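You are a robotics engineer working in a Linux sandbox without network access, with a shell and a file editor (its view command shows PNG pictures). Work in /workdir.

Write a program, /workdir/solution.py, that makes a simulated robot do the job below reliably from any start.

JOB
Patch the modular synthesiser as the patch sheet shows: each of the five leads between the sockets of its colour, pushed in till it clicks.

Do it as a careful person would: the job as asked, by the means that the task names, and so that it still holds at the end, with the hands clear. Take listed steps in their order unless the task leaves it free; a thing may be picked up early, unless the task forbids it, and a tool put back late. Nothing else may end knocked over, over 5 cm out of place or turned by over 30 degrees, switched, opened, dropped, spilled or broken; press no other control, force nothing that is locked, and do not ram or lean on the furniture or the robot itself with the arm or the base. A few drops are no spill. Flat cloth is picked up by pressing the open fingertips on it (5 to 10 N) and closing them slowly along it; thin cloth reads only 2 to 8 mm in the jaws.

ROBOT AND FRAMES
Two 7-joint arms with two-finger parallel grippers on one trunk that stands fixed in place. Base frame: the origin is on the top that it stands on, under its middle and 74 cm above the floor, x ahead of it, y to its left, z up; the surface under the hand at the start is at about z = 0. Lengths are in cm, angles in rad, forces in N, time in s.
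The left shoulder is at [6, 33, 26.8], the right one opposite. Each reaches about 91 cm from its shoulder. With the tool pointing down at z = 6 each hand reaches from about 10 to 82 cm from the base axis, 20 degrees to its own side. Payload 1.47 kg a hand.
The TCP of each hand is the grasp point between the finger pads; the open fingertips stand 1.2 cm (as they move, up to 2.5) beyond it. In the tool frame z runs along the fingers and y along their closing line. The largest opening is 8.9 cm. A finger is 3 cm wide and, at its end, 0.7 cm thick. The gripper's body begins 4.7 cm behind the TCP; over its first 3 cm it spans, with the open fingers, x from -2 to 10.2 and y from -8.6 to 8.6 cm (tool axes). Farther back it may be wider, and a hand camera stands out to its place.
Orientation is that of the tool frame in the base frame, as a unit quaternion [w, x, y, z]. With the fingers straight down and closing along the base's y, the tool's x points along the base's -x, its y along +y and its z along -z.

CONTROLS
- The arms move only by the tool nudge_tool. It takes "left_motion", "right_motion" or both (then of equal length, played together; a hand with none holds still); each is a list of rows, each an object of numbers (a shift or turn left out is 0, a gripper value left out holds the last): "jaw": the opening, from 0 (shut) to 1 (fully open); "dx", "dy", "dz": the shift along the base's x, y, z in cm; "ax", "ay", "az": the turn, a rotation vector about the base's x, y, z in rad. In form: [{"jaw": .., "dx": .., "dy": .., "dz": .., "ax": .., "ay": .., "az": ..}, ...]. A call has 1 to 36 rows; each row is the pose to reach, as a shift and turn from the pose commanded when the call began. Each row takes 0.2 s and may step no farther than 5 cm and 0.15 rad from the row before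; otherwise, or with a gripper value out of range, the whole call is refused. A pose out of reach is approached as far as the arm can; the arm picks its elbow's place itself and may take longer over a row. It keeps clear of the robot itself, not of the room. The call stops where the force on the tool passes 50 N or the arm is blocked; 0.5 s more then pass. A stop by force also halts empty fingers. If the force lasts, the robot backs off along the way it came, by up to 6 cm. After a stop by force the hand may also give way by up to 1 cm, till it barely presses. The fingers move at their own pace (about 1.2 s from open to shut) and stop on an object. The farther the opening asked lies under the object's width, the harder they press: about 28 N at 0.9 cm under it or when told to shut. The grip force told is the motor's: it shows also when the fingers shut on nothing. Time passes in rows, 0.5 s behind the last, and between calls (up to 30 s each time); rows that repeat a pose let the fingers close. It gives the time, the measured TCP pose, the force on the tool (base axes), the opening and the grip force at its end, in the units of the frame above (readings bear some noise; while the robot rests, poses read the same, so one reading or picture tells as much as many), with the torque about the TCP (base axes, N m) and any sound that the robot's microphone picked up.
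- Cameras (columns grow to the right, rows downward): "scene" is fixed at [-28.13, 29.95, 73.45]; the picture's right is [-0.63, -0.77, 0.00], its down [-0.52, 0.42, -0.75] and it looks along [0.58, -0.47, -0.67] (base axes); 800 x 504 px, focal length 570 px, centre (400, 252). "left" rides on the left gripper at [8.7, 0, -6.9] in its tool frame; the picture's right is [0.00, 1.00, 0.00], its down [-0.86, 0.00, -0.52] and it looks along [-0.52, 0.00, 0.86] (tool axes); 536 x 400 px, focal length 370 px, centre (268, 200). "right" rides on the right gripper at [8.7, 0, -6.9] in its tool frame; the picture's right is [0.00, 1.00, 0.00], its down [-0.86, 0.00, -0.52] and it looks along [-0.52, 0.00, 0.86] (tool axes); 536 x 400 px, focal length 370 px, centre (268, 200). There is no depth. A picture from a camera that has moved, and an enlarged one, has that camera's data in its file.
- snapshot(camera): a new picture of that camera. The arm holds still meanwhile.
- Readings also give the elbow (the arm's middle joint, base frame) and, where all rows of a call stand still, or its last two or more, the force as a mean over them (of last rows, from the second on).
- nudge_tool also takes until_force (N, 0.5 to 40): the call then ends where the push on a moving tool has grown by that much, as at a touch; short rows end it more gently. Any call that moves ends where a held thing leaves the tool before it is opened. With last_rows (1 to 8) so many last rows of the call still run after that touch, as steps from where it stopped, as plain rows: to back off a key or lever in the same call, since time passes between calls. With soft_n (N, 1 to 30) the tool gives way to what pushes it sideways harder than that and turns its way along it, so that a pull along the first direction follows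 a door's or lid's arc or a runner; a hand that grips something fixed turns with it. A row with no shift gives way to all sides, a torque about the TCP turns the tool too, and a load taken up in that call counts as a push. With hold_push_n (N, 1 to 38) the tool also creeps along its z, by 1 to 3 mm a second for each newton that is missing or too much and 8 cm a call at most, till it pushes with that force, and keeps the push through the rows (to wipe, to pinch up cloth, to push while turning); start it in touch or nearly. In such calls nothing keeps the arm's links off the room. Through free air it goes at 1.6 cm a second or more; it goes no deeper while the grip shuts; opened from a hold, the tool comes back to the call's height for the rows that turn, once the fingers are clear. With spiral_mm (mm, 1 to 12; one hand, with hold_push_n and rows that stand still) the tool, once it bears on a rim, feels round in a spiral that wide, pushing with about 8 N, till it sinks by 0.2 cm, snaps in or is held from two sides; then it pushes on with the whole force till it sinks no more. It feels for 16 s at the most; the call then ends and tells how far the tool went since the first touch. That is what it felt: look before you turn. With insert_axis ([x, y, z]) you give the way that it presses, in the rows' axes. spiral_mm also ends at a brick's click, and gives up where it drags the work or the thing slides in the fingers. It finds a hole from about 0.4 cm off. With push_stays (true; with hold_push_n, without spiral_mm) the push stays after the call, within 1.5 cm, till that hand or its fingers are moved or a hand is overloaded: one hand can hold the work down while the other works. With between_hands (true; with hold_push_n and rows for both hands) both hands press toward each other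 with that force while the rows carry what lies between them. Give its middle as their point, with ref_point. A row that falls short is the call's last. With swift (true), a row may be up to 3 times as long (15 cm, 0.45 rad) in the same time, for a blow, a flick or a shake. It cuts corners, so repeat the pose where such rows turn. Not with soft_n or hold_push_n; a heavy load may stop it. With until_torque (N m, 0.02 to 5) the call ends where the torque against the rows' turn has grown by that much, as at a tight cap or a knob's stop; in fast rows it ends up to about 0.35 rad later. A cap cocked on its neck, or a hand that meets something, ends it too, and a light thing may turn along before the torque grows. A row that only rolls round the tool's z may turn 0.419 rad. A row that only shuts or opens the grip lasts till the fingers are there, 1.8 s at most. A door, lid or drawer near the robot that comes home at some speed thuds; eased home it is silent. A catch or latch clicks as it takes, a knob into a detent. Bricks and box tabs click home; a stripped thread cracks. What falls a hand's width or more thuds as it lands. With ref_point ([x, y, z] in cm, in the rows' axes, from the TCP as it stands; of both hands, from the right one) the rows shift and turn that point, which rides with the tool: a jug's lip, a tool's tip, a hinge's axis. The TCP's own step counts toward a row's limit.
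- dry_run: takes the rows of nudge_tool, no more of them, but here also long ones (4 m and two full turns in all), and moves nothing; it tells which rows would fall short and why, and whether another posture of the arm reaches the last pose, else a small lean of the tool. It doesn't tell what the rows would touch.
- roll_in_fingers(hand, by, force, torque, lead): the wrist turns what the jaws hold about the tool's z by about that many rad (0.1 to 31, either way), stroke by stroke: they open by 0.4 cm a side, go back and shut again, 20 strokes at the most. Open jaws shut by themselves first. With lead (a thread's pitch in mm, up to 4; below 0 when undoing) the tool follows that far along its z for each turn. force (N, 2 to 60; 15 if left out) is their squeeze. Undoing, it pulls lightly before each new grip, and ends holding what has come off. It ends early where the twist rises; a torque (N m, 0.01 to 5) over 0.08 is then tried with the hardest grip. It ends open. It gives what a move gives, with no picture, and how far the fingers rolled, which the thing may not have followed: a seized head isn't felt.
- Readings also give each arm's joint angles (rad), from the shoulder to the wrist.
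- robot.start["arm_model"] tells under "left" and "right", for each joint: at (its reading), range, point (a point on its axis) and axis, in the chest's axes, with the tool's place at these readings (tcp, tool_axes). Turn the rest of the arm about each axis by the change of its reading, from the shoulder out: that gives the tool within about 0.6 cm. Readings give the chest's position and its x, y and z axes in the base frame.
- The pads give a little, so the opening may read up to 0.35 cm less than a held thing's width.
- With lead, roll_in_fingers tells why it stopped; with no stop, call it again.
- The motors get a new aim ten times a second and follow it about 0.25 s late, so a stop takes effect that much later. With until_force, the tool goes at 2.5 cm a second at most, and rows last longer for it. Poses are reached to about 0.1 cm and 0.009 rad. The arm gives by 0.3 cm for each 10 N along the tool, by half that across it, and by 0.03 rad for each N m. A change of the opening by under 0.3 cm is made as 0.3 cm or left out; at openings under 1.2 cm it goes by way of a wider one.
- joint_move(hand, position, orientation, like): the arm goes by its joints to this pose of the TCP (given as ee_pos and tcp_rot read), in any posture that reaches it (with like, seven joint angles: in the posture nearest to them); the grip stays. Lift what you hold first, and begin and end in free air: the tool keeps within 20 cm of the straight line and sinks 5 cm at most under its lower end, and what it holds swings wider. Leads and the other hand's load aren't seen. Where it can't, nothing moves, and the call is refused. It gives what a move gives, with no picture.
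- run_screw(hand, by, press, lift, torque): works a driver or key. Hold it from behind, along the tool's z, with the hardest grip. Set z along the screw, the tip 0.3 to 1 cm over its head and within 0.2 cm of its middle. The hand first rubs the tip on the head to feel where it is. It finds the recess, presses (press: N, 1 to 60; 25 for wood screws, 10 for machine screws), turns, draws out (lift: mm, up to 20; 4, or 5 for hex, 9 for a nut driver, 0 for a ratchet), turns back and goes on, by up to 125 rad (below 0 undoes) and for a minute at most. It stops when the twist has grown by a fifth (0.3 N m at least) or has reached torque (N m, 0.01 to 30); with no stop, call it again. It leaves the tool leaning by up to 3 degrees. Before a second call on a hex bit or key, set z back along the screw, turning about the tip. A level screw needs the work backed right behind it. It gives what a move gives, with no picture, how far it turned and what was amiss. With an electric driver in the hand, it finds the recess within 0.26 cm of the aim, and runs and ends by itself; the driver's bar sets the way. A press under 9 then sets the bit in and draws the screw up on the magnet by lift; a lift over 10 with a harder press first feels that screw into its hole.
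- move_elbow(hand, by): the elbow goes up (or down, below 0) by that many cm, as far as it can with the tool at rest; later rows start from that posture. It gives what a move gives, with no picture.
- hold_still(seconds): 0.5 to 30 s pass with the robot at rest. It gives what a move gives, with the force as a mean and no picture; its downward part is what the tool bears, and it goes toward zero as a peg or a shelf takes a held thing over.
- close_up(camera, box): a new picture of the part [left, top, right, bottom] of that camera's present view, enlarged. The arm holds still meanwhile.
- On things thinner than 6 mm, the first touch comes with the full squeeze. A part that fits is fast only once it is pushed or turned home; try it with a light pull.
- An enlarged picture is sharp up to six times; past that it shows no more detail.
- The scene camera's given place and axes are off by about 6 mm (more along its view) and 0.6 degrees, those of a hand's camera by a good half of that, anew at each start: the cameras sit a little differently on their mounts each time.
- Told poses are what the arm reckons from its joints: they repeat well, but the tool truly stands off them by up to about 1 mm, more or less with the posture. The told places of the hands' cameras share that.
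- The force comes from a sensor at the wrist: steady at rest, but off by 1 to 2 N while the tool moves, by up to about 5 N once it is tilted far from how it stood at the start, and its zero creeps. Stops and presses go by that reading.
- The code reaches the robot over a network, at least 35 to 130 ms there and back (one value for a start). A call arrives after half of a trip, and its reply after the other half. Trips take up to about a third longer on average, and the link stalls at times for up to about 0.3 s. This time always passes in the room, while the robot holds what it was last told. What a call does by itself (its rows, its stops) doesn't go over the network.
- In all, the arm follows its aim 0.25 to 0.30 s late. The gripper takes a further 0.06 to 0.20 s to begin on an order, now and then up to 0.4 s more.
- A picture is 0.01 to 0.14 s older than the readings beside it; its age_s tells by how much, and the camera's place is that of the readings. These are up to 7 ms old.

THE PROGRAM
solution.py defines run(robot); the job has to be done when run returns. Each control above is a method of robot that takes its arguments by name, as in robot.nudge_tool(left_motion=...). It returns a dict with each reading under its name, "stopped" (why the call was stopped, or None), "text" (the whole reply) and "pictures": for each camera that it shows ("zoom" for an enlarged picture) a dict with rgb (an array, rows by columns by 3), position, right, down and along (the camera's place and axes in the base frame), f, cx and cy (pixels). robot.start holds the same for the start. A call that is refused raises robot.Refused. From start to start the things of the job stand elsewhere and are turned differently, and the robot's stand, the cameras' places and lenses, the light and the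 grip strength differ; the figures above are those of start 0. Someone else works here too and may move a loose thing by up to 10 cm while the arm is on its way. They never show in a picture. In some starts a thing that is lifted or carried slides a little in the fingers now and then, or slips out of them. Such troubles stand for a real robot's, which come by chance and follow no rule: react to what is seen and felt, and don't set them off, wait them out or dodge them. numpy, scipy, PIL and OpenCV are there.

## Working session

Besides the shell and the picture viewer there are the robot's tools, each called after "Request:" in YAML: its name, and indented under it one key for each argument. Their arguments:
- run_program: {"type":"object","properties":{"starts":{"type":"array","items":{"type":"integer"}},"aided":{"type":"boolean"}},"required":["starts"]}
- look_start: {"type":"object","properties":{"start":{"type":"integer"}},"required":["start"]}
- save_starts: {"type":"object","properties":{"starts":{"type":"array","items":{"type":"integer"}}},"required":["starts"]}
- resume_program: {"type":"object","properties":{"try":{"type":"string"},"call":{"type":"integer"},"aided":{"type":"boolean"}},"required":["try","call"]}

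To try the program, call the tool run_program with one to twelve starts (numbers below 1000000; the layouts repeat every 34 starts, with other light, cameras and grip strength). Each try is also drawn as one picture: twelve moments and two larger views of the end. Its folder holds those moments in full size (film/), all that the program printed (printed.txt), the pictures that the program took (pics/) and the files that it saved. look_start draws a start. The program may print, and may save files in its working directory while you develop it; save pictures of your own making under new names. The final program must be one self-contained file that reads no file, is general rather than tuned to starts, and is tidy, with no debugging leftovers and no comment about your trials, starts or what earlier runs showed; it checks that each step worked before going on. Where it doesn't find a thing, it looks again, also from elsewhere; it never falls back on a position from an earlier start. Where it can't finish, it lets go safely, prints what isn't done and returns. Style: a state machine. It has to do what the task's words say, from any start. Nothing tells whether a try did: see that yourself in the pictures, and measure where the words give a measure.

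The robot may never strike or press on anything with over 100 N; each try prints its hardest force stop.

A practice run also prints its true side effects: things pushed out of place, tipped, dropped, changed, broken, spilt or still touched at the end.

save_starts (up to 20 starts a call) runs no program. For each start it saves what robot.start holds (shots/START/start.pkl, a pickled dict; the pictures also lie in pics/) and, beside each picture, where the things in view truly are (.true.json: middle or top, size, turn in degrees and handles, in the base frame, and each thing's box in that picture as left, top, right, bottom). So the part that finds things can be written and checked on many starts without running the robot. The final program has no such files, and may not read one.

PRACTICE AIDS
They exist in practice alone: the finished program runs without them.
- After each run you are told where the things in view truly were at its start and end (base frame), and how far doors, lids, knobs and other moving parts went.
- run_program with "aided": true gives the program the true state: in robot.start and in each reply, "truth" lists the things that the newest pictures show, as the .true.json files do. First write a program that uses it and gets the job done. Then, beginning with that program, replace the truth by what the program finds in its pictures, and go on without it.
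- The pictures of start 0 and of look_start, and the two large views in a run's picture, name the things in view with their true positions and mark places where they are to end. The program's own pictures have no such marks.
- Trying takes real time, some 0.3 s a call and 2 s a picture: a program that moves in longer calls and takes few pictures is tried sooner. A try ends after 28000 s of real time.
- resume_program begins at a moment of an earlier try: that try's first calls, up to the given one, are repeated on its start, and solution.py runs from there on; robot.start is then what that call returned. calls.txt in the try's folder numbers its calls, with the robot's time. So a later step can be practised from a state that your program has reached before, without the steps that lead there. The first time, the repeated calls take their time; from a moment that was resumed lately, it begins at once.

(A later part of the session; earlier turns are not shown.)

```bash
cd /workdir && cat src/j_job.py
```

```text
# ------------------------------------------------------------------ the job

MOST_STEPS, MOST_TROUBLES, MOST_TRIES = 160, 25, 12
ENTERED = 0.55  # a pin that is this deep is in its socket
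# The pushes on a plug: how far it may stand out to need none, and their force.
PUSHES = ((0.15, 28), (0.15, 30), (0.15, 32), (0.2, 34), (0.3, 36), (0.4, 0))


class State(enum.Enum):
    SURVEY = enum.auto()
    SEARCH = enum.auto()
    CHOOSE = enum.auto()
    FREE = enum.auto()
    CLEAR = enum.auto()
    PICK = enum.auto()
    CATCH = enum.auto()
    INSERT_FIRST = enum.auto()
    TAKE = enum.auto()
    INSERT_SECOND = enum.auto()
    VERIFY = enum.auto()
    RECOVER = enum.auto()
    UNPLUG = enum.auto()
    PUT_BACK = enum.auto()
    FINISH = enum.auto()
    DONE = enum.auto()


class Job:
    """The state machine.  Each state is the method of its name, and gives the next state."""

    def __init__(self, robot):
        self.room = Room()
        self.arms = Arms(robot, self.room)
        self.eyes = Eyes(self.arms, self.room)
        self.plan = Planner(self.arms, self.room)
        self.state = State.SURVEY
        self.steps = self.troubles = 0
        self.tries = dict.fromkeys(COLOURS, 0)
        self.patch, self.surveyed = None, set()
        self.seated = {}
        self.lying = {colour: [] for colour in COLOURS}
        self.piles, self.failed = set(), []
        # The synthesiser's own place, how often it may still be lifted, and the line of a lead that is caught.
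        self.place, self.lifts, self.caught = None, 3, NO_CORD
        # The lead in work: who holds and who inserts, and where its plugs sit in their hands.
        self.colour = self.ends = self.target = self.pinched = self.hanging = self.held = None
        self.holder, self.inserter = self.holders = HANDS
        self.setbacks, self.missed = 0, []

    def run(self):
        while self.state is not State.DONE:
            self.step()

    def step(self):
        self.steps += 1
        if self.steps > MOST_STEPS or self.troubles > MOST_TROUBLES:
            self.state = State.FINISH
        try:
            self.state = getattr(self, self.state.name.lower())()
        except Trouble as trouble:
            print(f"{self.state.name}: {trouble}")
            self.troubles += 1
            self.setbacks += 1
            self.state = State.RECOVER

    def missing(self):
        """The leads that are not in yet: from right to left, and short ones before those that arch over them."""
        ranks = {c: (SOCKETS[ends, 1].max(), -SOCKETS[ends, 1].min()) for c, ends in self.patch.items()}
        return sorted((c for c, ends in self.patch.items() if any(i not in self.seated for i in ends)),
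                      key=ranks.get)

    def ends_for(self, holder):
        """The sockets of the lead in work, in the order in which they are filled."""
        return sorted(self.patch[self.colour], key=lambda i: (i not in self.seated, SIDE[holder] * SOCKETS[i][1]))

    # Finding things.

    def survey(self):
        """Find the synthesiser, read the sheet and note where the plugs lie."""
        arms = self.arms
        if self.steps == 1:
            arms.move({h: shifted(arms.pose[h], (-8 * (arms.pose[h][0] > 25), 0, 7)) for h in HANDS})
        for hand in HANDS:
            arms.go_home(hand)
        hand = HANDS[self.troubles % 2 - 1]
        self.eyes.find_synth(hand)
        self.patch = self.patch or self.eyes.read_patch(hand)
        for hand in (hand, OTHER[hand]):
            if hand not in self.surveyed:
                self.eyes.calibrate(hand)
                self.scan(hand)
                self.surveyed.add(hand)
            arms.go_home(hand)
        self.place = self.room.synth.origin
        return State.CHOOSE

    def search(self):
        """Look over the table again for leads that are not where they were."""
        self.relocate(self.holder)
        for hand in (self.holder, self.inserter):
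            if not all(self.lying[colour] for colour in self.missing()):
                self.scan(hand, thorough=True)
            self.arms.go_home(hand)
        for colour in self.missing():
            self.tries[colour] += 3 * (not self.lying[colour])
        return State.CHOOSE

    def relocate(self, hand):
        """Find the synthesiser anew from above."""
        self.arms.go_home(OTHER[hand])
        if not any(self.eyes.place_synth(view, 0.3, self.seated) for view in self.eyes.panel_views(hand)):
            self.eyes.find_synth(hand)

    def scan(self, hand, thorough=False):
        """Note the plugs that lie on one hand's side."""
        for count, view in enumerate(self.eyes.table_views(hand), 1):
            self.note(view)
            counts = [len(self.lying[colour]) for colour in self.missing()]
            if count >= 2 and 1 not in counts and not (thorough and 0 in counts):
                break

    def note(self, view, sure=None):
        """Note the plugs that a picture shows.  `sure` is one of the lead in work that is already known."""
        found = {colour: self.eyes.lying_plugs(view, colour)[:2] for colour in self.missing()}
        if sure:
            found[self.colour] = distinct([sure] + found[self.colour], 1.15)[:2]
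        self.piles |= tangles(view, found)
        for colour, plugs in found.items():
            for plug in self.lying[colour]:
                if all(np.linalg.norm(plug.front - new.front) > 2.5 for new in plugs):
                    plugs.append(plug)
            self.lying[colour] = plugs[:2]

    def loops(self):
        return np.concatenate([lead_line(self.lying[colour]) for colour in self.missing()] + [self.caught])

    def choose(self):
        """Decide on the next lead, the plug to take and the hand that takes it."""
        todo = [colour for colour in self.missing() if self.tries[colour] < MOST_TRIES]
        if not todo or "pop" in self.arms.sounds:
            return State.VERIFY
        if self.lifts and foot_gap(self.room.synth, self.loops()) < SNAG_GAP:
            return State.FREE
        for colour in todo:
            if any(socket in self.seated for socket in self.patch[colour]):
                self.colour, self.setbacks = colour, 0
                self.tries[colour] += 2
                return State.UNPLUG
        seen = [colour for colour in todo if self.lying[colour]]
        if not seen:
            return State.SEARCH
        self.colour = min(seen, key=lambda c: sum((upper, c) in self.piles for upper in seen) + self.tries[c] // 3)
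        self.tries[self.colour] += 1
        self.setbacks, self.missed, self.hanging = 0, [], HANGING
        self.holders = self.plan.holders(self.ends_for, self.seated)
        for plug in self.lying[self.colour]:
            plug.neighbours &= set(todo)
        way = first(self.plan.seizures(self.lying[self.colour], self.holders, self.others(), self.failed))
        if way is None:
            self.lying[self.colour] = []
            raise Trouble(f"the {self.colour} lead is out of reach")
        self.holder, direct, *self.target = way
        self.inserter, self.ends = OTHER[self.holder], self.ends_for(self.holder)
        return State.PICK if direct else State.CLEAR

    # Taking a lead from the table.

    def seize(self):
        """Close the holder's fingers on the chosen plug.  Gives it in their frame, or None if it lies otherwise."""
        arms, hand, (expected, part, angles, posture) = self.arms, self.holder, self.target
        _, radius, jaw = PARTS_TO_TAKE[part]
        arms.go_home(self.inserter)
        arms.grip(hand, LOOK_JAW)
        self.swing(hand, posture)
        self.lying[self.colour].remove(expected)
        foreseen = table_grip(expected, part, angles, self.others())[1]
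        plug, view = self.eyes.refine_lying(hand, self.colour, expected)
        self.failed.append((part, (plug or expected).front))
        if plug is None:
            arms.grip(hand, OPENING)
            self.note(self.eyes.look(hand))
            return None
        self.note(view, plug)
        grip, overlap = table_grip(plug, part, angles, [other for other in self.others() if other is not plug])
        _, near, _ = table_approach(grip, 0)
        if overlap > foreseen + 0.1 or part == "pin" and plug.neighbours \
                or not arms.can_follow(hand, [near, grip], jaw):
            return None
        self.lying[self.colour] = []
        arms.move({hand: near}, jaw, rest=3)
        if arms.move({hand: shifted(grip, 1.2 * UP)}, step=1.0, until_force=4):
            raise Trouble("something is in the way of the plug")
        if arms.move({hand: grip}, step=0.15, until_force=3):
            arms.move({hand: shifted(arms.pose[hand], 0.1 * UP)})
        arms.grip(hand, 0)
        self.expect_width(hand, radius)
        return between_pads(plug.in_tool(arms.pose[hand]))

    def swing(self, hand, posture, floor=0.0, cord=NO_CORD):
        """Bring an arm to a posture, with its tool above `floor` and clear of the points of a cord."""
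        self.room.cord = cord
        try:
            if not self.arms.swing(hand, posture, lambda place: place[2] > floor):
                raise Trouble(f"the {hand} hand has no clear way")
        finally:
            self.room.cord = NO_CORD

    def holds(self, hand, radius):
        return -0.2 < self.arms.width[hand] - 2 * radius < 0.15

    def expect_width(self, hand, radius):
        if not self.holds(hand, radius):
            raise Trouble(f"the {hand} hand does not hold the {self.colour} plug")

    def draw(self, hand, poses):
        """Move a hand that holds a lead, but do not pull hard on it."""
        start = self.arms.pose[hand][:3] * (1, 1, 0)
        for pose in poses:
            if self.arms.move({hand: pose}, step=1.5, until_force=4.5):
                foot = min(self.room.synth.to_base(FEET), key=lambda foot: np.linalg.norm(foot - start))
                if np.linalg.norm(foot - start) < 22:
                    self.caught = np.linspace(start, foot, 20)
                raise Trouble(f"the {self.colour} lead is caught")

    @contextlib.contextmanager
    def or_back(self, hand):
        """If what is done with it fails, a plug just taken from the table goes back there."""
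        down = self.arms.pose[hand]
        try:
            yield
        except Trouble:
            if self.holds(hand, PIN_RADIUS) or self.holds(hand, BARREL_RADIUS):
                self.arms.move({hand: shifted(down, 1.0 * UP)}, step=1.5, until_force=6)
            raise

    def others(self):
        return [plug for colour in self.missing() for plug in self.lying[colour]]

    def set_down(self, hand, held, steps):
        """Lay a held plug on the table and leave it there."""
        arms = self.arms
        self.draw(hand, steps[:-1])
        arms.move({hand: steps[-1]}, step=0.3, until_force=3)
        laid = held.in_base(arms.pose[hand])
        self.lying[self.colour] = [Plug(np.r_[laid.front[:2], BARREL_RADIUS], heading(azimuth_of(laid.axis)))]
        arms.grip(hand, arms.width[hand] + 1.2)
        arms.leave(hand, [shifted(arms.pose[hand], 12 * UP)])

    def clear(self):
        """Move a plug to where its pin can be pinched."""
        others = [plug for plug in self.others() if plug is not self.target[0]]
        # The lead's other plug follows along its cord.
        others += [Plug(plug.along(10), plug.axis) for plug in self.lying[self.colour] if plug in others]
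        held = self.seize()
        if held is not None:
            steps = self.plan.clearing(self.holder, held, self.holders, others)
            if steps is None:
                self.held, self.holder, self.inserter = held, self.inserter, self.holder
                return State.PUT_BACK
            with self.or_back(self.holder):
                self.set_down(self.holder, held, steps)
        return State.CHOOSE

    def pick(self):
        """The holder pinches a plug's pin and lifts the lead off the table."""
        arms, hand = self.arms, self.holder
        pinched = self.seize()
        if pinched is None:
            return State.CHOOSE
        with self.or_back(hand):
            self.draw(hand, [shifted(arms.pose[hand], 5.5 * UP)])
            self.draw(hand, self.plan.lift(hand))
        self.pinched = pinched
        return State.CATCH

    def free(self):
        """A lead lies round a foot of the synthesiser: both hands lift that by its cheeks and set it down aside."""
        arms, loops = self.arms, self.loops()
        self.lifts, self.caught = self.lifts - 1, NO_CORD
        for berth in self.plan.berths(self.place, loops):
            plan = self.plan.shifting(berth, self.others())
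            if plan:
                break
        else:
            self.lifts = 0
            return State.CHOOSE
        for hand, (posture, _) in plan.items():
            arms.grip(hand, BARREL_JAW)
            self.swing(hand, posture)
        for hand, (_, (_, near, touch)) in plan.items():
            if arms.move({hand: near}, step=1.5, until_force=4) \
                    or not arms.move({hand: shifted(touch, -0.8 * UP)}, step=0.08, attempts=0, until_force=2.5):
                raise Trouble(f"the {hand} hand does not meet the panel")
        if any(abs(arms.grip(hand, 0) - CHEEK_THICKNESS) > 0.2 for hand in HANDS):
            raise Trouble("the hands get no hold on the synthesiser")
        for colour, plugs in self.lying.items():
            if foot_gap(self.room.synth, lead_line(plugs)) < SNAG_GAP:
                self.lying[colour] = []
        arms.carry(berth - self.room.synth.origin)
        self.room.synth = Frame(*berth[:2], self.room.synth.yaw)
        for hand in HANDS:
            arms.grip(hand, BARREL_JAW)
        arms.move({hand: shifted(arms.pose[hand], 13 * UP) for hand in HANDS}, step=2.5, attempts=0)
        return State.SEARCH

    # Plugging a lead in.

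    def catch(self):
        """The inserter takes the plug that hangs free."""
        arms, holder, hand = self.arms, self.holder, self.inserter
        plan = first(self.plan.catches(holder, self.ends, self.seated, self.pinched, self.hanging, self.missed))
        if plan is None:
            raise Trouble("there is no place to catch the plug")
        hang, azimuth, postures = plan
        self.swing(holder, postures[holder], min(LIFT_Z, arms.pose[holder][2], hang[2]) - 3)
        arms.grip(hand, LOOK_JAW)
        self.swing(hand, postures[hand], cord=hanging_cord(self.hanging, hang))
        self.missed.append(azimuth - hang[3])
        plug, seen = self.hanging_plug(azimuth)
        self.hanging = plug.in_tool(arms.pose[holder])
        grip = catch_grip(plug, azimuth)
        if grip is None or not arms.can_follow(hand, catch_approach(grip)[2:], CATCH_JAW):
            self.missed.pop()
            raise Trouble(f"the {self.colour} plug hangs awry")
        slant = slant_of(plug.in_tool(grip))
        plug, _ = self.eyes.plug_in_air(hand, self.colour, plug, catch_approach(grip)[2:3], (0.2, 0.2, 0.2, 6), seen)
        if plug is None:
            if not self.setbacks:
                self.missed.pop()
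            raise Trouble(f"the {self.colour} plug does not hang still")
        self.grasp(plug, barrel_grip(plug, azimuth, max(slant, CATCH_SLANT)))
        self.missed.pop()
        return State.INSERT_FIRST

    def hanging_plug(self, azimuth):
        """Find the hanging plug from two sides.  It may still swing, and a kinked cord holds it higher and aside."""
        expected = self.hanging.in_base(self.arms.pose[self.holder])
        for wait, rise, doubt in ((1, 0, (2.2, 2.2, 0.8, 6)), (3, 1, (3.2, 3.2, 1.5, 9)), (5, 3, (3.2, 3.2, 2, 10))):
            self.arms.call("hold_still", seconds=wait)
            self.expect_width(self.holder, PIN_RADIUS)
            guess = Plug(expected.front + rise * UP, expected.axis)
            poses = catch_approach(barrel_grip(guess, azimuth, CATCH_SLANT))[:2]
            if self.arms.can_follow(self.inserter, poses):
                plug, seen = self.eyes.plug_in_air(self.inserter, self.colour, guess, poses, doubt)
                if plug is not None:
                    return plug, seen
        raise Trouble(f"the {self.colour} plug does not hang in view")

    def grasp(self, plug, grip, jaw=CATCH_JAW):
        """Close the inserter's fingers on a plug's barrel."""
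        arms, hand = self.arms, self.inserter
        if abs(arms.width[hand] - jaw) > 0.3:
            arms.grip(hand, jaw)
        if arms.move({hand: grip}, step=1.0, until_force=4):
            raise Trouble("something is in the way of the plug")
        held = between_pads(plug.in_tool(arms.pose[hand]))
        arms.grip(hand, 0)
        self.expect_width(hand, BARREL_RADIUS)
        self.held = held

    def insert_first(self):
        arms, socket = self.arms, self.ends[0]
        for steps, postures in self.plan.carries(self.holder, socket, self.held, self.seated, arms.q):
            if first(self.plan.takes(self.holder, self.ends, self.seated, self.pinched, postures)):
                break
        else:
            raise Trouble("there is no way to the socket")
        for step in steps[:2]:
            arms.move(step, step=2.5)
            self.expect_width(self.holder, PIN_RADIUS)
        self.insert(socket, {self.holder: steps[2][self.holder]})
        here = arms.pose[self.inserter]
        arms.leave(self.inserter, [shifted(here, 7 * heading(here[3]) + 2 * UP)])
        return State.TAKE

    def take(self):
        """The inserter takes the second plug over from the holder."""
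        arms, holder, hand = self.arms, self.holder, self.inserter
        plan = first(self.plan.takes(holder, self.ends, self.seated, self.pinched, arms.q))
        if plan is None:
            raise Trouble("there is no place to hand the plug over")
        offer, angles, posture = plan
        arms.move({holder: offer}, step=2.5)
        plug = self.pinched.in_base(arms.pose[holder])
        self.swing(hand, posture, cord=np.array([self.plan.socket(self.ends[0], z) for z in range(4, 20, 2)]
                                                + [plug.along(-d) for d in (0, 2, 4)]))
        arms.grip(hand, LOOK_JAW)
        self.expect_width(holder, PIN_RADIUS)
        seen, _ = self.eyes.plug_in_air(hand, self.colour, plug, take_approach(barrel_grip(plug, *angles))[1:3],
                                        (0.4, 0.4, 0.4, 9))
        if seen is None and not self.setbacks:
            raise Trouble(f"the {self.colour} plug is not to be seen")
        plug = seen or plug
        self.pinched = plug.in_tool(arms.pose[holder])
        grip = take_grip(plug, angles, arms.pose[holder])
        if grip is None or not arms.can_follow(hand, take_approach(grip)[3:], BARREL_JAW):
            raise Trouble(f"the {self.colour} plug has turned in the fingers")
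        arms.move({hand: take_approach(grip)[3]}, BARREL_JAW)
        self.grasp(plug, grip, BARREL_JAW)
        self.pinched = None
        arms.grip(holder, PIN_JAW)
        arms.move({holder: backed(arms.pose[holder], x=3, z=-3)}, step=1.5)
        arms.go_home(holder)
        return State.INSERT_SECOND

    def insert_second(self):
        arms, hand = self.arms, self.inserter
        anchor = self.plan.socket(self.ends[0], 3)
        # Where no straight way leads there, the arm changes its posture within the cord's reach.
        poses = self.plan.second(hand, self.ends, self.held, self.seated, arms.q) or first(
            poses for poses in self.plan.descents(self.ends, self.held, self.seated)
            if arms.travel(hand, shifted(poses[0], 3 * UP), poses, BARREL_JAW,
                           lambda place: np.linalg.norm(place - anchor) < 24))
        if poses is None:
            raise Trouble("there is no way to the socket")
        for pose in poses[:2]:
            arms.move({hand: pose}, step=2.0)
        self.insert(self.ends[1], {})
        return State.CHOOSE

    def insert(self, socket, escort):
        """Push the held plug home from above its socket, and leave it."""
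        arms, hand = self.arms, self.inserter
        self.expect_width(hand, BARREL_RADIUS)
        view = self.eyes.look(hand)
        if not self.eyes.follow_synth(view, self.seated) and self.setbacks % 2 == 0:
            self.eyes.place_synth(view, 0.3, self.seated)
            raise Trouble("the synthesiser has moved")
        self.plan.tried.append((socket, arms.pose[hand][3]))
        mouth = self.aim(socket, escort)
        if not self.push(mouth):
            raise Trouble(f"the {self.colour} plug does not click in")
        self.seated[socket], self.held, self.setbacks = self.colour, None, 0
        self.room.cord_height = 20.0
        arms.leave(hand, retreat(arms.pose[hand]))

    def aim(self, socket, escort):
        """Find where the pin's tip is, by a touch on the panel and a look.  Gives the socket's mouth."""
        arms, hand = self.arms, self.inserter
        azimuth = arms.pose[hand][3]

        def tip_at(point):
            return upright(self.held, point + PIN_LENGTH * UP, azimuth)

        spot = self.plan.spot(socket)
        if arms.move({hand: tip_at(spot + 1.2 * UP), **escort}, step=1.5, until_force=5):
            arms.move({hand: shifted(arms.pose[hand], 0.3 * UP)})
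        if not arms.move({hand: tip_at(spot - 1.0 * UP)}, step=0.1, until_force=3):
            raise Trouble("the pin does not meet the panel")
        touch = arms.pose[hand]
        arms.move({hand: shifted(touch, self.plan.socket(socket, 0.8) - spot)}, step=0.6, rest=1)
        held, view = self.eyes.held_plug(hand, self.colour, self.held, PANEL_Z + arms.pose[hand][2] - touch[2])
        if held.score > 0.52:
            self.held = held
        if held is not self.held or not 0 < slant_of(held) < 38:
            raise Trouble(f"the {self.colour} plug sits badly in the fingers")
        return self.eyes.socket_place(view, socket)

    def push(self, mouth):
        """Bring the pin gently into its socket, push hard, and let go.  Tells whether it clicked home."""
        arms, hand = self.arms, self.inserter
        slant = slant_of(self.held) + (-0.5, -4, 3)[self.setbacks % 3]
        above = pose_at(mouth + 0.25 * UP, arms.pose[hand][3], slant, ref=self.held.along(PIN_LENGTH))
        arms.move({hand: above}, step=0.3, until_force=3)
        self.expect_width(hand, BARREL_RADIUS)
        arms.sounds.discard("snap")
        zero = arms.force[hand]
        arms.move({hand: shifted(above, -1.5 * UP)}, step=0.08, attempts=0, until_force=10)
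        if self.depth() < ENTERED:
            arms.move({hand: shifted(arms.pose[hand], max(0, self.depth()) * UP)})
            arms.feel_for_hole(hand, 6 if self.setbacks else 4)
        if self.depth() < ENTERED:
            return False
        for attempt, (slack, force) in enumerate(PUSHES):
            if attempt or not self.firm():
                arms.grip(hand, BARREL_JAW)
                standing = self.eyes.standing_plug(hand, self.colour, mouth)
                if "snap" in arms.sounds and standing.front[2] < PANEL_Z + slack:
                    return True
                grip = barrel_grip(standing, above[3], TAKE_SLANT, spare=0.5 if attempt else 0.3)
                arms.move({hand: grip}, step=1.0)
                self.held, zero = between_pads(standing.in_tool(arms.pose[hand])), arms.force[hand]
                arms.grip(hand, 0)
                self.expect_width(hand, BARREL_RADIUS)
            if attempt and force:
                self.rock(mouth, (-1) ** attempt)
            if force:
                arms.press(hand, zero, force, lowest_corner(arms.pose[hand]) - PANEL_Z)
        return False

    def rock(self, mouth, sign):
        """Rock the held plug in its socket, so that it does not bind on one side."""
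        arms, hand = self.arms, self.inserter
        azimuth, tilt, roll = arms.pose[hand][3:]
        pivot = to_tool(arms.pose[hand], mouth - 0.5 * UP)
        for lean in (3.5, -3.5, 0):
            arms.move({hand: pose_at(mouth - 0.5 * UP, azimuth, tilt + sign * lean, roll, pivot)}, rest=1, attempts=0)

    def firm(self):
        """Whether the held plug can be pushed home as it sits in the fingers."""
        pose = self.arms.pose[self.inserter]
        return slant_of(self.held) < 19 and lowest_corner(pose) > self.held.in_base(pose).front[2] + 0.05

    def depth(self):
        """How far the held plug's tip is under the panel."""
        return PANEL_Z - self.held.in_base(self.arms.pose[self.inserter]).along(PIN_LENGTH)[2]

    # Checking and putting things right.

    def verify(self):
        """See from above that no plug has come out again."""
        self.relocate(self.inserter)
        popped = "pop" in self.arms.sounds
        self.arms.sounds.clear()
        empty = self.eyes.empty_sockets(self.inserter, self.seated, 1 if popped else 3)
        # A white plug in the shade looks much like a bare socket, so it takes a sound to doubt it.
        for socket in [i for i in empty if self.seated[i] != "white"] or (empty[-1:] if popped else []):
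            print(f"The {self.seated.pop(socket)} lead has come out.")
        return State.CHOOSE if any(self.tries[c] < MOST_TRIES for c in self.missing()) else State.FINISH

    def withdraw(self, hand):
        """Open a hand and take it out of the way."""
        arms = self.arms
        if not arms.at_home(hand):
            arms.grip(hand, max(BARREL_JAW, arms.width[hand]))
            arms.leave(hand, retreat(arms.pose[hand]))
            arms.go_home(hand)

    def recover(self):
        """Take the empty hands out of the way, and go on from what the others still hold."""
        arms = self.arms
        arms.call("hold_still", seconds=1)
        started = self.ends is not None and [socket in self.seated for socket in self.ends] == [True, False]
        if self.held and self.holds(self.inserter, BARREL_RADIUS):
            arms.leave(self.inserter, [shifted(arms.pose[self.inserter], max(0, self.depth() + 4) * UP)])
        else:
            self.held = None
        if self.held and (self.setbacks > 6 or not 0 < slant_of(self.held) < 38):
            self.held = None
        if not self.holds(self.holder, PIN_RADIUS) or self.setbacks > 6:
            self.pinched = None
        if self.held and not started and self.pinched and self.setbacks % 3 == 0:
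            self.held = None
        if not self.held:
            self.withdraw(self.inserter)
        if self.pinched:
            return State.TAKE if started else State.INSERT_FIRST if self.held else State.CATCH
        self.withdraw(self.holder)
        if self.held:
            return State.INSERT_SECOND if started else State.PUT_BACK
        if len(self.surveyed) < 2:
            return State.SURVEY
        return State.CHOOSE if started else State.SEARCH

    def unplug(self):
        """Pull out the one seated plug of a lead whose other plug is loose."""
        self.ends = self.ends_for(self.holder)
        arms, socket = self.arms, self.ends[0]
        self.relocate(self.inserter)
        held, taken = held_at(CATCH_SLANT), set(self.seated) - {socket}
        mate = self.plan.socket(socket) + (0, SIDE[self.holder], 0)
        for hand, azimuth in itertools.product((self.inserter, self.holder),
                                               self.plan.azimuths(socket, held, mate, taken)):
            _, grip, near, above = self.plan.descent(socket, held, azimuth, ())
            if first(arms.stances(hand, above, arms.home, [near, grip, shifted(grip, 30 * UP)], BARREL_JAW)):
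                break
        else:
            raise Trouble("there is no way to the plug")
        self.holder, self.inserter = OTHER[hand], hand
        arms.go_home(self.holder)
        arms.grip(hand, CATCH_JAW)
        if not arms.travel(hand, above, [near, grip, shifted(grip, 30 * UP)], BARREL_JAW):
            raise Trouble("there is no way to the plug")
        arms.move({hand: near}, step=1.5)
        self.grasp(Plug(self.plan.socket(socket), -UP), grip)
        arms.move({hand: shifted(grip, 2.5 * UP)}, step=0.5)
        arms.sounds.discard("pop")
        del self.seated[socket]
        return State.PUT_BACK

    def put_back(self):
        """Lay the lead that hangs from the inserter on the table, to begin anew with it."""
        arms, hand = self.arms, self.inserter
        self.lying[self.colour] = []
        holders = self.plan.holders(self.ends_for, self.seated)
        posture, steps = self.plan.laying(hand, self.held, holders, self.others())
        self.draw(hand, [shifted(arms.pose[hand], 5 * UP)])
        self.draw(hand, self.plan.lift(hand))
        self.swing(hand, posture, LIFT_Z - 4)
        self.set_down(hand, self.held, steps)
        self.held = None
        return State.CHOOSE

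    def finish(self):
        """Take both hands clear and tell what is not done."""
        for hand in (self.inserter, self.holder):
            try:
                self.withdraw(hand)
            except Trouble as trouble:
                print(trouble)
        missing = self.missing() if self.patch else COLOURS
        print("Not patched: " + ", ".join(missing) if missing else "All five leads are patched.")
        return State.DONE


def run(robot):
    Job(robot).run()
```

```bash
cd /workdir && cat src/h_plan.py
```

```text
# ----------------------------------------------------------------- planning

PIN_JAW, BARREL_JAW, CATCH_JAW, LOOK_JAW = 2.0, 2.6, 3.4, 5.0
FINGER_THICKNESS = 0.75
POCKET = (4.5, 0, -3.5, 1.6)  # a cord that gets between camera and fingers may hook on the hand
LIFT_Z, CATCH_Z = 42.0, 21.7
CATCH_SLANT, TAKE_SLANT = 24.0, 15.0
MOST_SHIFT = 4.2  # how far the synthesiser may be moved from its place
SNAG_GAP = 3.4  # a foot that stands nearer to the middle of a lead's loop may catch it
# A lead without kinks in the holder's frame: the plug in its fingers, and the one that hangs free.
PINCHED = Plug((-FINGER_HALF - 0.2, 0, FINGER_REACH - 0.5), (1, 0, 0))
HANGING = Plug((-11.4, 0, 30.3), (0, 0, 1))


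def pin_grip(plug, skew, tilt):
    """The pose that pinches a lying plug's pin, with the camera beyond its tip."""
    level = heading(azimuth_of(plug.axis))
    room = 0.2 + BARREL_RADIUS * (np.sin(np.radians(abs(skew))) + np.tan(np.radians(-tilt)))
    point = plug.front + room * level
    height = max(0.5, plug.along(PIN_LENGTH / 2)[2])
    return pose_at(np.r_[point[:2], height], azimuth_of(level) + skew, tilt,
                   ref=(-FINGER_HALF, 0, FINGER_REACH - min(0.48, height - 0.14)))


def side_grip(plug, skew, tilt):
    """The pose that takes a lying plug across its barrel."""
    middle = plug.along(-BARREL_LENGTH / 2)
    corner = np.r_[middle[:2], max(0.15, middle[2] - 0.48)]
    return pose_at(corner, azimuth_of(plug.axis) + skew, tilt, ref=(FINGER_HALF * np.sign(tilt), 0, FINGER_REACH))


# The parts by which a lying plug is taken: their grips, their radii and the openings for them.
PARTS_TO_TAKE = {"pin": (pin_grip, PIN_RADIUS, PIN_JAW), "barrel": (side_grip, BARREL_RADIUS, BARREL_JAW)}


def table_grip(plug, part, angles, others):
    """The pose that takes a lying plug, set aside to miss other plugs, and how far the fingers still overlap them."""
    grip_of, radius, jaw = PARTS_TO_TAKE[part]
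    grip = grip_of(plug, *angles)
    balls = np.concatenate([other.balls() for other in others] + [[(0, 0, 99, 0)]])
    corner = np.array([FINGER_HALF, jaw / 2 + FINGER_THICKNESS, FINGER_REACH + 1])
    options = []
    for aside in np.linspace(-1, 1, 9) * (jaw / 2 - radius - 0.2):
        pose = backed(grip, y=aside)
        gap = (box_distance(to_tool(pose, balls[:, :3]), -corner, corner) - balls[:, 3]).min()
        options.append((min(gap, 0.3) - abs(aside) / 20, pose, max(0, -gap)))
    return max(options, key=lambda option: option[0])[1:]


def barrel_grip(plug, azimuth, slant, twist=0.0, spare=0.2):
    """The pose that takes a plug from behind, slanted so that its cord passes the hand.

    It leaves `spare` of the barrel's front free.
    """
    closing = heading(azimuth - 90)
    closing = turn(np.radians(twist) * plug.axis) @ unit(closing - (closing @ plug.axis) * plug.axis)
    outward = np.cross(closing, plug.axis)
    sin, cos = np.sin(np.radians(slant)), np.cos(np.radians(slant))
    axes = np.c_[sin * plug.axis + cos * outward, closing, cos * plug.axis - sin * outward]
    aside = 0.5 * (slant >= CATCH_SLANT)
    ends = plug.along(-(FINGER_HALF + aside) * sin - spare)
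    return np.r_[ends - axes @ (-aside, 0, FINGER_REACH), angles_of(axes, azimuth)]


def between_pads(plug):
    """A plug in the tool's frame, once the fingers have centred it."""
    return Plug(plug.front * [1, 0, 1], plug.axis * [1, 0, 1])


def held_at(slant):
    plug = Plug(np.zeros(3), -UP)
    return plug.in_tool(barrel_grip(plug, 0, slant))


def slant_of(held):
    return np.degrees(np.arctan2(held.axis[0], held.axis[2]))


def upright(held, front, azimuth):
    """The pose that holds a plug upright with its barrel's front at a point."""
    return pose_at(front, azimuth, slant_of(held), ref=held.front)


def level(held, laid, lean=52):
    """The pose that lays a held plug on the table as `laid`, as nearly as that lean of the hand allows."""
    slant, azimuth = slant_of(held), azimuth_of(laid.axis)
    tilt = slant - np.copysign(90, slant)
    steep = max(0, abs(tilt) - lean)
    return pose_at(laid.front + steep / 70 * UP, azimuth + 180 * (slant < 0), tilt - np.copysign(steep, tilt),
                   ref=held.front)


def lowest_corner(pose):
    """The height of the fingertips."""
    return to_base(pose, [(x, 0, FINGER_REACH) for x in (-FINGER_HALF, FINGER_HALF)])[:, 2].min()


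def backed(pose, x=0.0, y=0.0, z=0.0):
    """A pose shifted along the tool's own axes."""
    return np.r_[to_base(pose, (x, y, z)), pose[3:]]


def hanging_cord(hanging, pose):
    """Points of the lead that hangs from a hand."""
    arch = np.array([(-5, 0, 2.5), (-8, 0, 4), (-10.5, 0, 7), (-12, 0, 10)])
    return to_base(pose, np.r_[arch, np.linspace(arch[-1], hanging.along(PIN_LENGTH), 8)])


def catch_grip(plug, azimuth):
    """The pose that takes a hanging plug and leans well away from the cord above it, or None."""
    grips = (barrel_grip(plug, azimuth, CATCH_SLANT + more) for more in (0, 2, 4, 6, 8))
    return first(grip for grip in grips if axes_of(grip)[2, 2] > -np.cos(np.radians(26.5)))


def take_grip(plug, angles, offer):
    """The pose that takes a plug from the other hand and keeps clear of that hand's fingers, or None."""
    grips = (barrel_grip(plug, *angles, spare) for spare in (0.2, 0.45, 0.7))
    radii = HAND_BALLS[:, 3]
    return first(grip for grip in grips
                 if ball_distance(hand_balls(grip, BARREL_JAW), radii, hand_balls(offer, 0.4), radii) > 0.55)


def lead_line(plugs):
    """Points along the middle of the loop that a lead's cord makes behind its plugs."""
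    if not plugs or np.linalg.norm(plugs[0].front - plugs[-1].front) > 7 or plugs[0].axis @ plugs[-1].axis < 0.8:
        return NO_CORD
    return np.mean([plug.along(-np.arange(1, 16, 0.5)[:, None]) for plug in plugs], 0) * (1, 1, 0)


def foot_gap(synth, points):
    """How far the synthesiser's feet stand from some points."""
    return np.linalg.norm(synth.to_base(FEET)[:, None] - points, axis=-1).min(initial=99)


def table_approach(grip, back):
    """The poses from which a lying plug is looked at, and the grip itself."""
    ahead = 11 * np.tan(np.radians(max(0, grip[4]))) - back
    return [shifted(grip, 12 * UP + ahead * heading(grip[3])), shifted(grip, 5.5 * UP), grip]


def catch_approach(grip):
    """The poses from which a hanging plug is looked at, and the grip itself."""
    ahead = heading(grip[3])
    return [shifted(backed(grip, y=y), 3 * ahead + 8 * UP) for y in (-4.5, 4.5)] \
        + [shifted(grip, 3.5 * ahead + 1.5 * UP), grip]


def take_approach(grip):
    """The way to a plug in the other hand: two of its poses are for looking."""
    return [backed(grip, y=y, z=z) for y, z in ((-3, -9), (-3, -4.5), (3, -4.5), (0, -3.5), (0, 0))]


def cheek_approach(place, azimuth, tilt):
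    """The way down to a pinch of one of the synthesiser's cheeks."""
    return [pose_at(place + height * UP, azimuth, tilt, ref=(FINGER_HALF * np.sign(tilt), 0, FINGER_REACH))
            for height in (13, 0.8, 0)]


def first(options):
    return next(iter(options), None)


class Planner:
    """Chooses poses that the arms reach and that keep clear of things."""

    def __init__(self, arms, room):
        self.arms, self.room = arms, room
        self.tried = []  # the sockets that a hand has gone to, with its azimuths

    def socket(self, index, height=0.0):
        return self.room.synth.to_base(SOCKETS[index], PANEL_Z + height)

    def spot(self, socket):
        """The bare place before a socket at which a pin feels for the panel."""
        return self.room.synth.to_base(SOCKETS[socket] - (1.4, 0), PANEL_Z)

    # Plugs on the table.

    def seizing(self, hand, grip, jaw):
        """The posture in which a hand begins its way to a grip on the table, or None."""
        for back in (4, 0):
            above, *down = table_approach(grip, back)
            for start, _ in self.arms.stances(hand, above, self.arms.home, down, jaw):
                return start
        return None

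    def seizures(self, plugs, holders, others, failed):
        """Ways to take one of a lead's plugs from the table, best first.

        Each is the hand, whether it can lift the lead at once, the plug, its part, the angles and the posture.
        """
        grips = [("pin", (skew, tilt)) for skew in (0, 9, -9, 16, -16) for tilt in (0, -8)] \
            + [("pin", (skew, tilt)) for skew in (0, 9, -9) for tilt in (-25, -38)] \
            + [("barrel", (skew, tilt)) for skew in (0, 12, -12, 180, 192, 168) for tilt in (0, -25, -38, -52, 25, 37)]
        options = []
        for hand, plug, (part, (skew, tilt)) in itertools.product(HANDS, plugs, grips):
            if part == "pin" and plug.neighbours:
                continue
            grip, overlap = table_grip(plug, part, (skew, tilt), [other for other in others if other is not plug])
            direct = hand in holders and part == "pin" and tilt >= -8
            cost = abs(skew) / 10 - tilt / 6 if direct \
                else 4 + (part == "pin") + abs(wrap(2 * skew)) / 25 + abs(tilt) / 30 + (skew > 90) / 2
            cost += abs(plug.front[1] - 33 * SIDE[hand]) / 40 + 15 * overlap
            cost += 2.5 * sum(np.linalg.norm(plug.front - place) < 1 for which, place in failed if which == part)
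            options.append((cost, grip, hand, direct, plug, part, (skew, tilt)))
        for _, grip, hand, direct, plug, part, angles in sorted(options, key=lambda option: option[0]):
            posture = self.seizing(hand, grip, PARTS_TO_TAKE[part][2])
            if posture is not None:
                yield hand, direct, plug, part, angles, posture

    def places(self, near, holders, others, spin, trail):
        """Places near a plug, best first, where it could lie so that a holder can pinch its pin.

        It is turned by `spin` at most, and `trail` of its cord needs room behind it.
        """
        others = np.array([p.along(-d) for p in others for d in range(-1, 15, 2)] + [(0, 0, 99)])
        bases = np.array([(6, 33, 0), (6, -33, 0), (0, 0, 0)])
        options = []
        for x, aside, turned in itertools.product(range(16, 32, 3), range(-27, 28, 3), range(-spin, spin + 1, 25)):
            laid = Plug((x, near.front[1] + aside, BARREL_RADIUS + 0.1), heading(azimuth_of(near.axis) + turned))
            line = laid.along(np.arange(3, -trail - 1, -3)[:, None])
            case = box_distance(self.room.synth.to_local(line), np.r_[-CASE_HALF, -9], np.r_[CASE_HALF, 9])
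            if case.min() > 3.5 and self.room.furniture_distance(line).min() > 2 and np.abs(line[:, 1]).max() < 56 \
                    and ball_distance(line, np.zeros(len(line)), bases, 9) > 0:
                crowding = max(0, 4.5 - ball_distance(line[:3], np.zeros(3), others, 0))
                options.append((np.linalg.norm(laid.front - near.front) / 8 + abs(turned) / 40 + crowding, laid))
        for _, laid in sorted(options, key=lambda option: option[0])[:400]:
            if any(all(self.seizing(h, shifted(pin_grip(laid, skew, 0), (-1, aside, 0)), PIN_JAW) is not None
                       for skew, aside in ((8, 1), (-8, -1))) for h in holders):
                yield laid

    def clearing(self, hand, held, holders, others):
        """Steps that move a plug, just taken from the table, to such a place.  Gives None if there is none."""
        here = self.arms.pose[hand]
        for laid in self.places(held.in_base(here), holders, others, 50, 9):
            down = level(held, laid)
            down[3] = here[3] + wrap(down[3] - here[3])
            for height in (3.0, 8.0):
                steps = [shifted(here, height * UP), shifted(down, height * UP), down]
                if self.arms.can_follow(hand, steps + [shifted(down, 12 * UP)]):
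                    return steps
        return None

    def laying(self, hand, held, holders, others):
        """The posture from which a lead that hangs from a hand is laid out on the table, and the steps."""
        for taker in sorted({hand, *holders}, key=lambda h: (h not in holders, h != hand)):
            near = Plug((22, self.room.synth.origin[1] + 26 * SIDE[taker], 0), (0, -SIDE[taker], 0))
            for laid in self.places(near, [taker], others, 175, 21):
                for down in (level(held, laid, lean) for lean in (52, 37, 22)):
                    steps = [shifted(down, 20 * UP - 9 * laid.axis), shifted(down, 3 * UP), down]
                    above = np.r_[steps[0][:2], LIFT_Z, down[3], 0, 0]
                    for start, _ in self.arms.stances(hand, above, self.arms.home, steps + [shifted(down, 12 * UP)]):
                        return start, steps
        raise Trouble("there is no place to lay the lead down")

    def lift(self, hand):
        """The poses by which a hand draws a lead up."""
        here, shoulder = self.arms.pose[hand], self.arms.chain[hand].shoulder
        bearing = azimuth_of(here[:3] - shoulder)
        places = sorted(itertools.product((22, 18, 26, 30), here[1] + np.arange(-36, 37, 6)),
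                        key=lambda p: abs(p[0] - 22) + abs(p[1] - here[1]))
        for via, place, share in itertools.product(([], [shifted(here, 6 * heading(bearing) + 10 * UP)]), places, (0, 1)):
            swing = wrap(azimuth_of(place - shoulder[:2]) - bearing)
            poses = via + [np.r_[place, LIFT_Z, here[3] + share * swing, 0, 0]]
            if self.arms.can_follow(hand, poses):
                return poses
        raise Trouble("there is no way to lift the lead")

    def berths(self, home, loops):
        """Places near `home` for the synthesiser where its feet stand clear of the leads' loops, best first."""
        options = []
        for distance, azimuth in itertools.product((2.6, MOST_SHIFT), range(0, 360, 30)):
            berth = Frame(*(home + distance * heading(azimuth))[:2], self.room.synth.yaw)
            gap = foot_gap(berth, loops)
            if gap > SNAG_GAP and self.room.sheet_distance(berth.to_base(1.3 * FEET, 5)).min() > 1:
                options.append((abs(berth.origin[0] - home[0]) / 3 + distance / 10 - min(gap, 5), berth.origin))
        return [place for _, place in sorted(options, key=lambda option: option[0])]

    def shifting(self, goal, plugs):
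        """How both hands can move the synthesiser to a place: for each its posture and its way down, or None."""
        synth, shift = self.room.synth, goal - self.room.synth.origin
        barrels = np.array([plug.along(-d) for plug in plugs for d in (0, BARREL_LENGTH)] + [(0, 0, 99)])
        if box_distance(synth.to_local(barrels - shift), np.r_[-CASE_HALF, -9], np.r_[CASE_HALF, 9]).min() < 0.6:
            return None
        q, plan = dict(self.arms.home), {}
        for (hand, side), tilt, turned in itertools.product(SIDE.items(), (0, 7, 13, 19), (0, 180)):
            poses = cheek_approach(synth.to_base((0, side * CHEEK_Y), PANEL_Z), synth.yaw + turned,
                                   -tilt if turned else tilt)
            then = poses[1:] + [shifted(pose, shift) for pose in poses[::-1]]
            stance = hand not in plan and first(self.arms.stances(hand, poses[0], q, then, BARREL_JAW))
            if stance:
                q[hand], plan[hand] = stance[0], (stance[0], poses)
        return plan if len(plan) == 2 else None

    # Plugs in the hands.

    def azimuths(self, socket, held, mate, taken):
        """Azimuths for pushing a plug home, best first, with its cord leading toward `mate`."""
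        ideal = azimuth_of(self.socket(socket) - mate)
        cords = np.array([self.socket(i, h) for i in taken for h in (1, 3, 5, 7, 9)]).reshape(-1, 3)
        radii = np.r_[HAND_BALLS[:, 3], POCKET[3]]
        options = []
        for off in (0, 20, -20, 40, -40, 55, -55, 70, -70):
            pose = upright(held, self.socket(socket), ideal + off)
            balls = np.vstack([hand_balls(pose, BARREL_JAW), to_base(pose, POCKET[:3])])
            gaps = np.linalg.norm(balls[:, None] - cords, axis=-1) - radii[:, None] - 0.6
            crowding = np.maximum(0, 1.5 - gaps.min(0)).reshape(-1, 5).max(1).sum()
            repeats = sum(i == socket and abs(wrap(azimuth - ideal - off)) < 10 for i, azimuth in self.tried)
            options.append((abs(off) / 60 + crowding + repeats / 2, ideal + off))
        return [azimuth for _, azimuth in sorted(options)]

    def descent(self, socket, held, azimuth, heights):
        """The poses down to the panel and into a socket, and those that leave it again."""
        fronts = [self.socket(socket, height) for height in heights] \
            + [self.spot(socket) + PIN_LENGTH * UP, self.socket(socket)]
        poses = [upright(held, front, azimuth) for front in fronts]
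        return poses + retreat(poses[-1])

    def carries(self, holder, socket, held, taken, q, margin=0.1):
        """Steps of both hands to the first socket, and the postures after them."""
        inserter, side = OTHER[holder], SIDE[holder]
        jaws = {holder: 0.4, inserter: BARREL_JAW}
        for azimuth in self.azimuths(socket, held, self.socket(socket) + (0, side, 0), taken):
            poses = self.descent(socket, held, azimuth, (18, 8))
            if not self.arms.trace([{inserter: pose} for pose in poses], {inserter: q[inserter]}, jaws, margin):
                continue
            for tilt, toward in itertools.product((0, 25), 90 * side + np.array([0, 20, -20, 40, -40])):
                escort = np.r_[self.socket(socket, 28.5 - tilt / 6) + 11.5 * heading(toward), toward, tilt, 0]
                steps = [{inserter: pose, holder: shifted(escort, lift * UP)}
                         for pose, lift in zip(poses, (14, 4, 0, 0, 0, 0))]
                last = abs(wrap(toward - azimuth - 180)) <= 72 and self.arms.trace(steps, q, jaws, margin)
                if last:
                    yield steps, last
                    break

    def catches(self, holder, ends, taken, pinched, hanging, missed=()):
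        """The holder's pose, the inserter's azimuth and both postures for catching the free plug.

        All that follows has to be in reach.  `missed` holds the bearings from the holder that have failed.
        """
        arms, inserter, side = self.arms, OTHER[holder], SIDE[holder]
        best = np.clip(self.room.synth.origin[1] + 12 * side, -14, 22)
        escorts = (np.r_[self.socket(ends[0], 25) + 11.5 * heading(toward), toward, 25, 0]
                   for toward in side * np.array([90, 70, 50]))
        posture = first(q for escort in escorts for q, _ in arms.stances(holder, escort, {}))
        if posture is None or not first(self.takes(holder, ends, taken, pinched, {holder: posture})):
            return
        options = []
        for aside, ahead, turned, bearing in itertools.product((0, -6, 6, -12, 12, -20, 20), (0, 4), (0, -25, 25, -45, 45),
                                                               (0, 25, -25, 55, -55, 80, -80, 105, -105)):
            hang = pose_at((22 + ahead, best + side * aside, CATCH_Z), side * (90 + turned), ref=hanging.front)
            azimuth = hang[3] + 180 + side * bearing
            grip = catch_grip(hanging.in_base(hang), azimuth)
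            cost = abs(aside) / 6 + ahead / 2 + (abs(turned) + abs(turned + bearing) + abs(bearing) / 2) / 50
            cost += 6 * sum(abs(wrap(azimuth - hang[3] - other)) < 45 for other in missed)
            if grip is not None and (missed or hanging is not HANGING or cost < 4 and abs(bearing) < 30):
                options.append((cost, hang, azimuth, grip))
        for _, hang, azimuth, grip in sorted(options, key=lambda option: option[0]):
            look, *then = catch_approach(grip)
            holding = first(arms.stances(holder, hang, arms.home))
            catching = holding and first(arms.stances(inserter, look, {holder: holding[0]}, then, CATCH_JAW))
            if catching:
                q = {holder: holding[0], inserter: catching[1]}
                carry = first(self.carries(holder, ends[0], hanging.in_base(hang).in_tool(grip), taken, q, 0.25))
                if carry and first(self.takes(holder, ends, taken, pinched, carry[1])):
                    yield hang, azimuth, {holder: holding[0], inserter: catching[0]}

    def holders(self, ends_for, taken):
        """The hands that could hold a lead while the other one plugs it in."""
        return [hand for hand in HANDS if first(self.catches(hand, ends_for(hand), taken, PINCHED, HANGING))]

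    def takes(self, holder, ends, taken, pinched, q):
        """Ways to hand the second plug over: the holder's pose, the grip's angles, the inserter's posture."""
        arms, inserter, side = self.arms, OTHER[holder], SIDE[holder]
        for (twist, slack), (away, ahead), off in itertools.product(((0, 0.15), (35, 0.15), (-35, 0.15), (0, 0)),
                                                                    ((10, 0), (5, 0), (10, 6)), (0, 20, -20, 40, -40)):
            azimuth = 90 * side + off
            place = self.socket(ends[0], 19) + away * heading(azimuth) + (ahead, 0, 0)
            offer = pose_at(place, azimuth, 30, ref=pinched.front)
            offering = arms.trace([{holder: offer}], q, {holder: 0.4}, 0.25)
            if not offering or not arms.trace([{holder: backed(offer, x=3, z=-3)}], offering):
                continue
            grip = take_grip(pinched.in_base(offer), (azimuth, TAKE_SLANT, twist), offer)
            if grip is None:
                continue
            start, *then = take_approach(grip)
            for begin, end in arms.stances(inserter, start, offering, then, CATCH_JAW):
                alone = {**arms.home, inserter: end}
                if (not slack or arms.chain[inserter].slack(end) > slack and arms.gap(alone, True) > 0.3) \
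                        and self.second(inserter, ends, held_at(TAKE_SLANT), taken, alone, 0.25):
                    yield offer, (azimuth, TAKE_SLANT, twist), begin

    def descents(self, ends, held, taken):
        """The ways down to the second socket, best first."""
        return [self.descent(ends[1], held, azimuth, (13, 7))
                for azimuth in self.azimuths(ends[1], held, self.socket(ends[0]), {*taken, ends[0]})]

    def second(self, inserter, ends, held, taken, q, margin=0.1):
        """The best of them that the arm can follow from a posture, or None."""
        return first(poses for poses in self.descents(ends, held, taken)
                     if self.arms.trace([{inserter: pose} for pose in poses], q, {inserter: BARREL_JAW}, margin))


def retreat(pose):
    """The poses by which open fingers leave a plug that stands upright."""
    ahead = heading(pose[3])
    return [shifted(pose, 2.5 * ahead + 4 * UP), shifted(pose, 2.5 * ahead + 18 * UP)]
```

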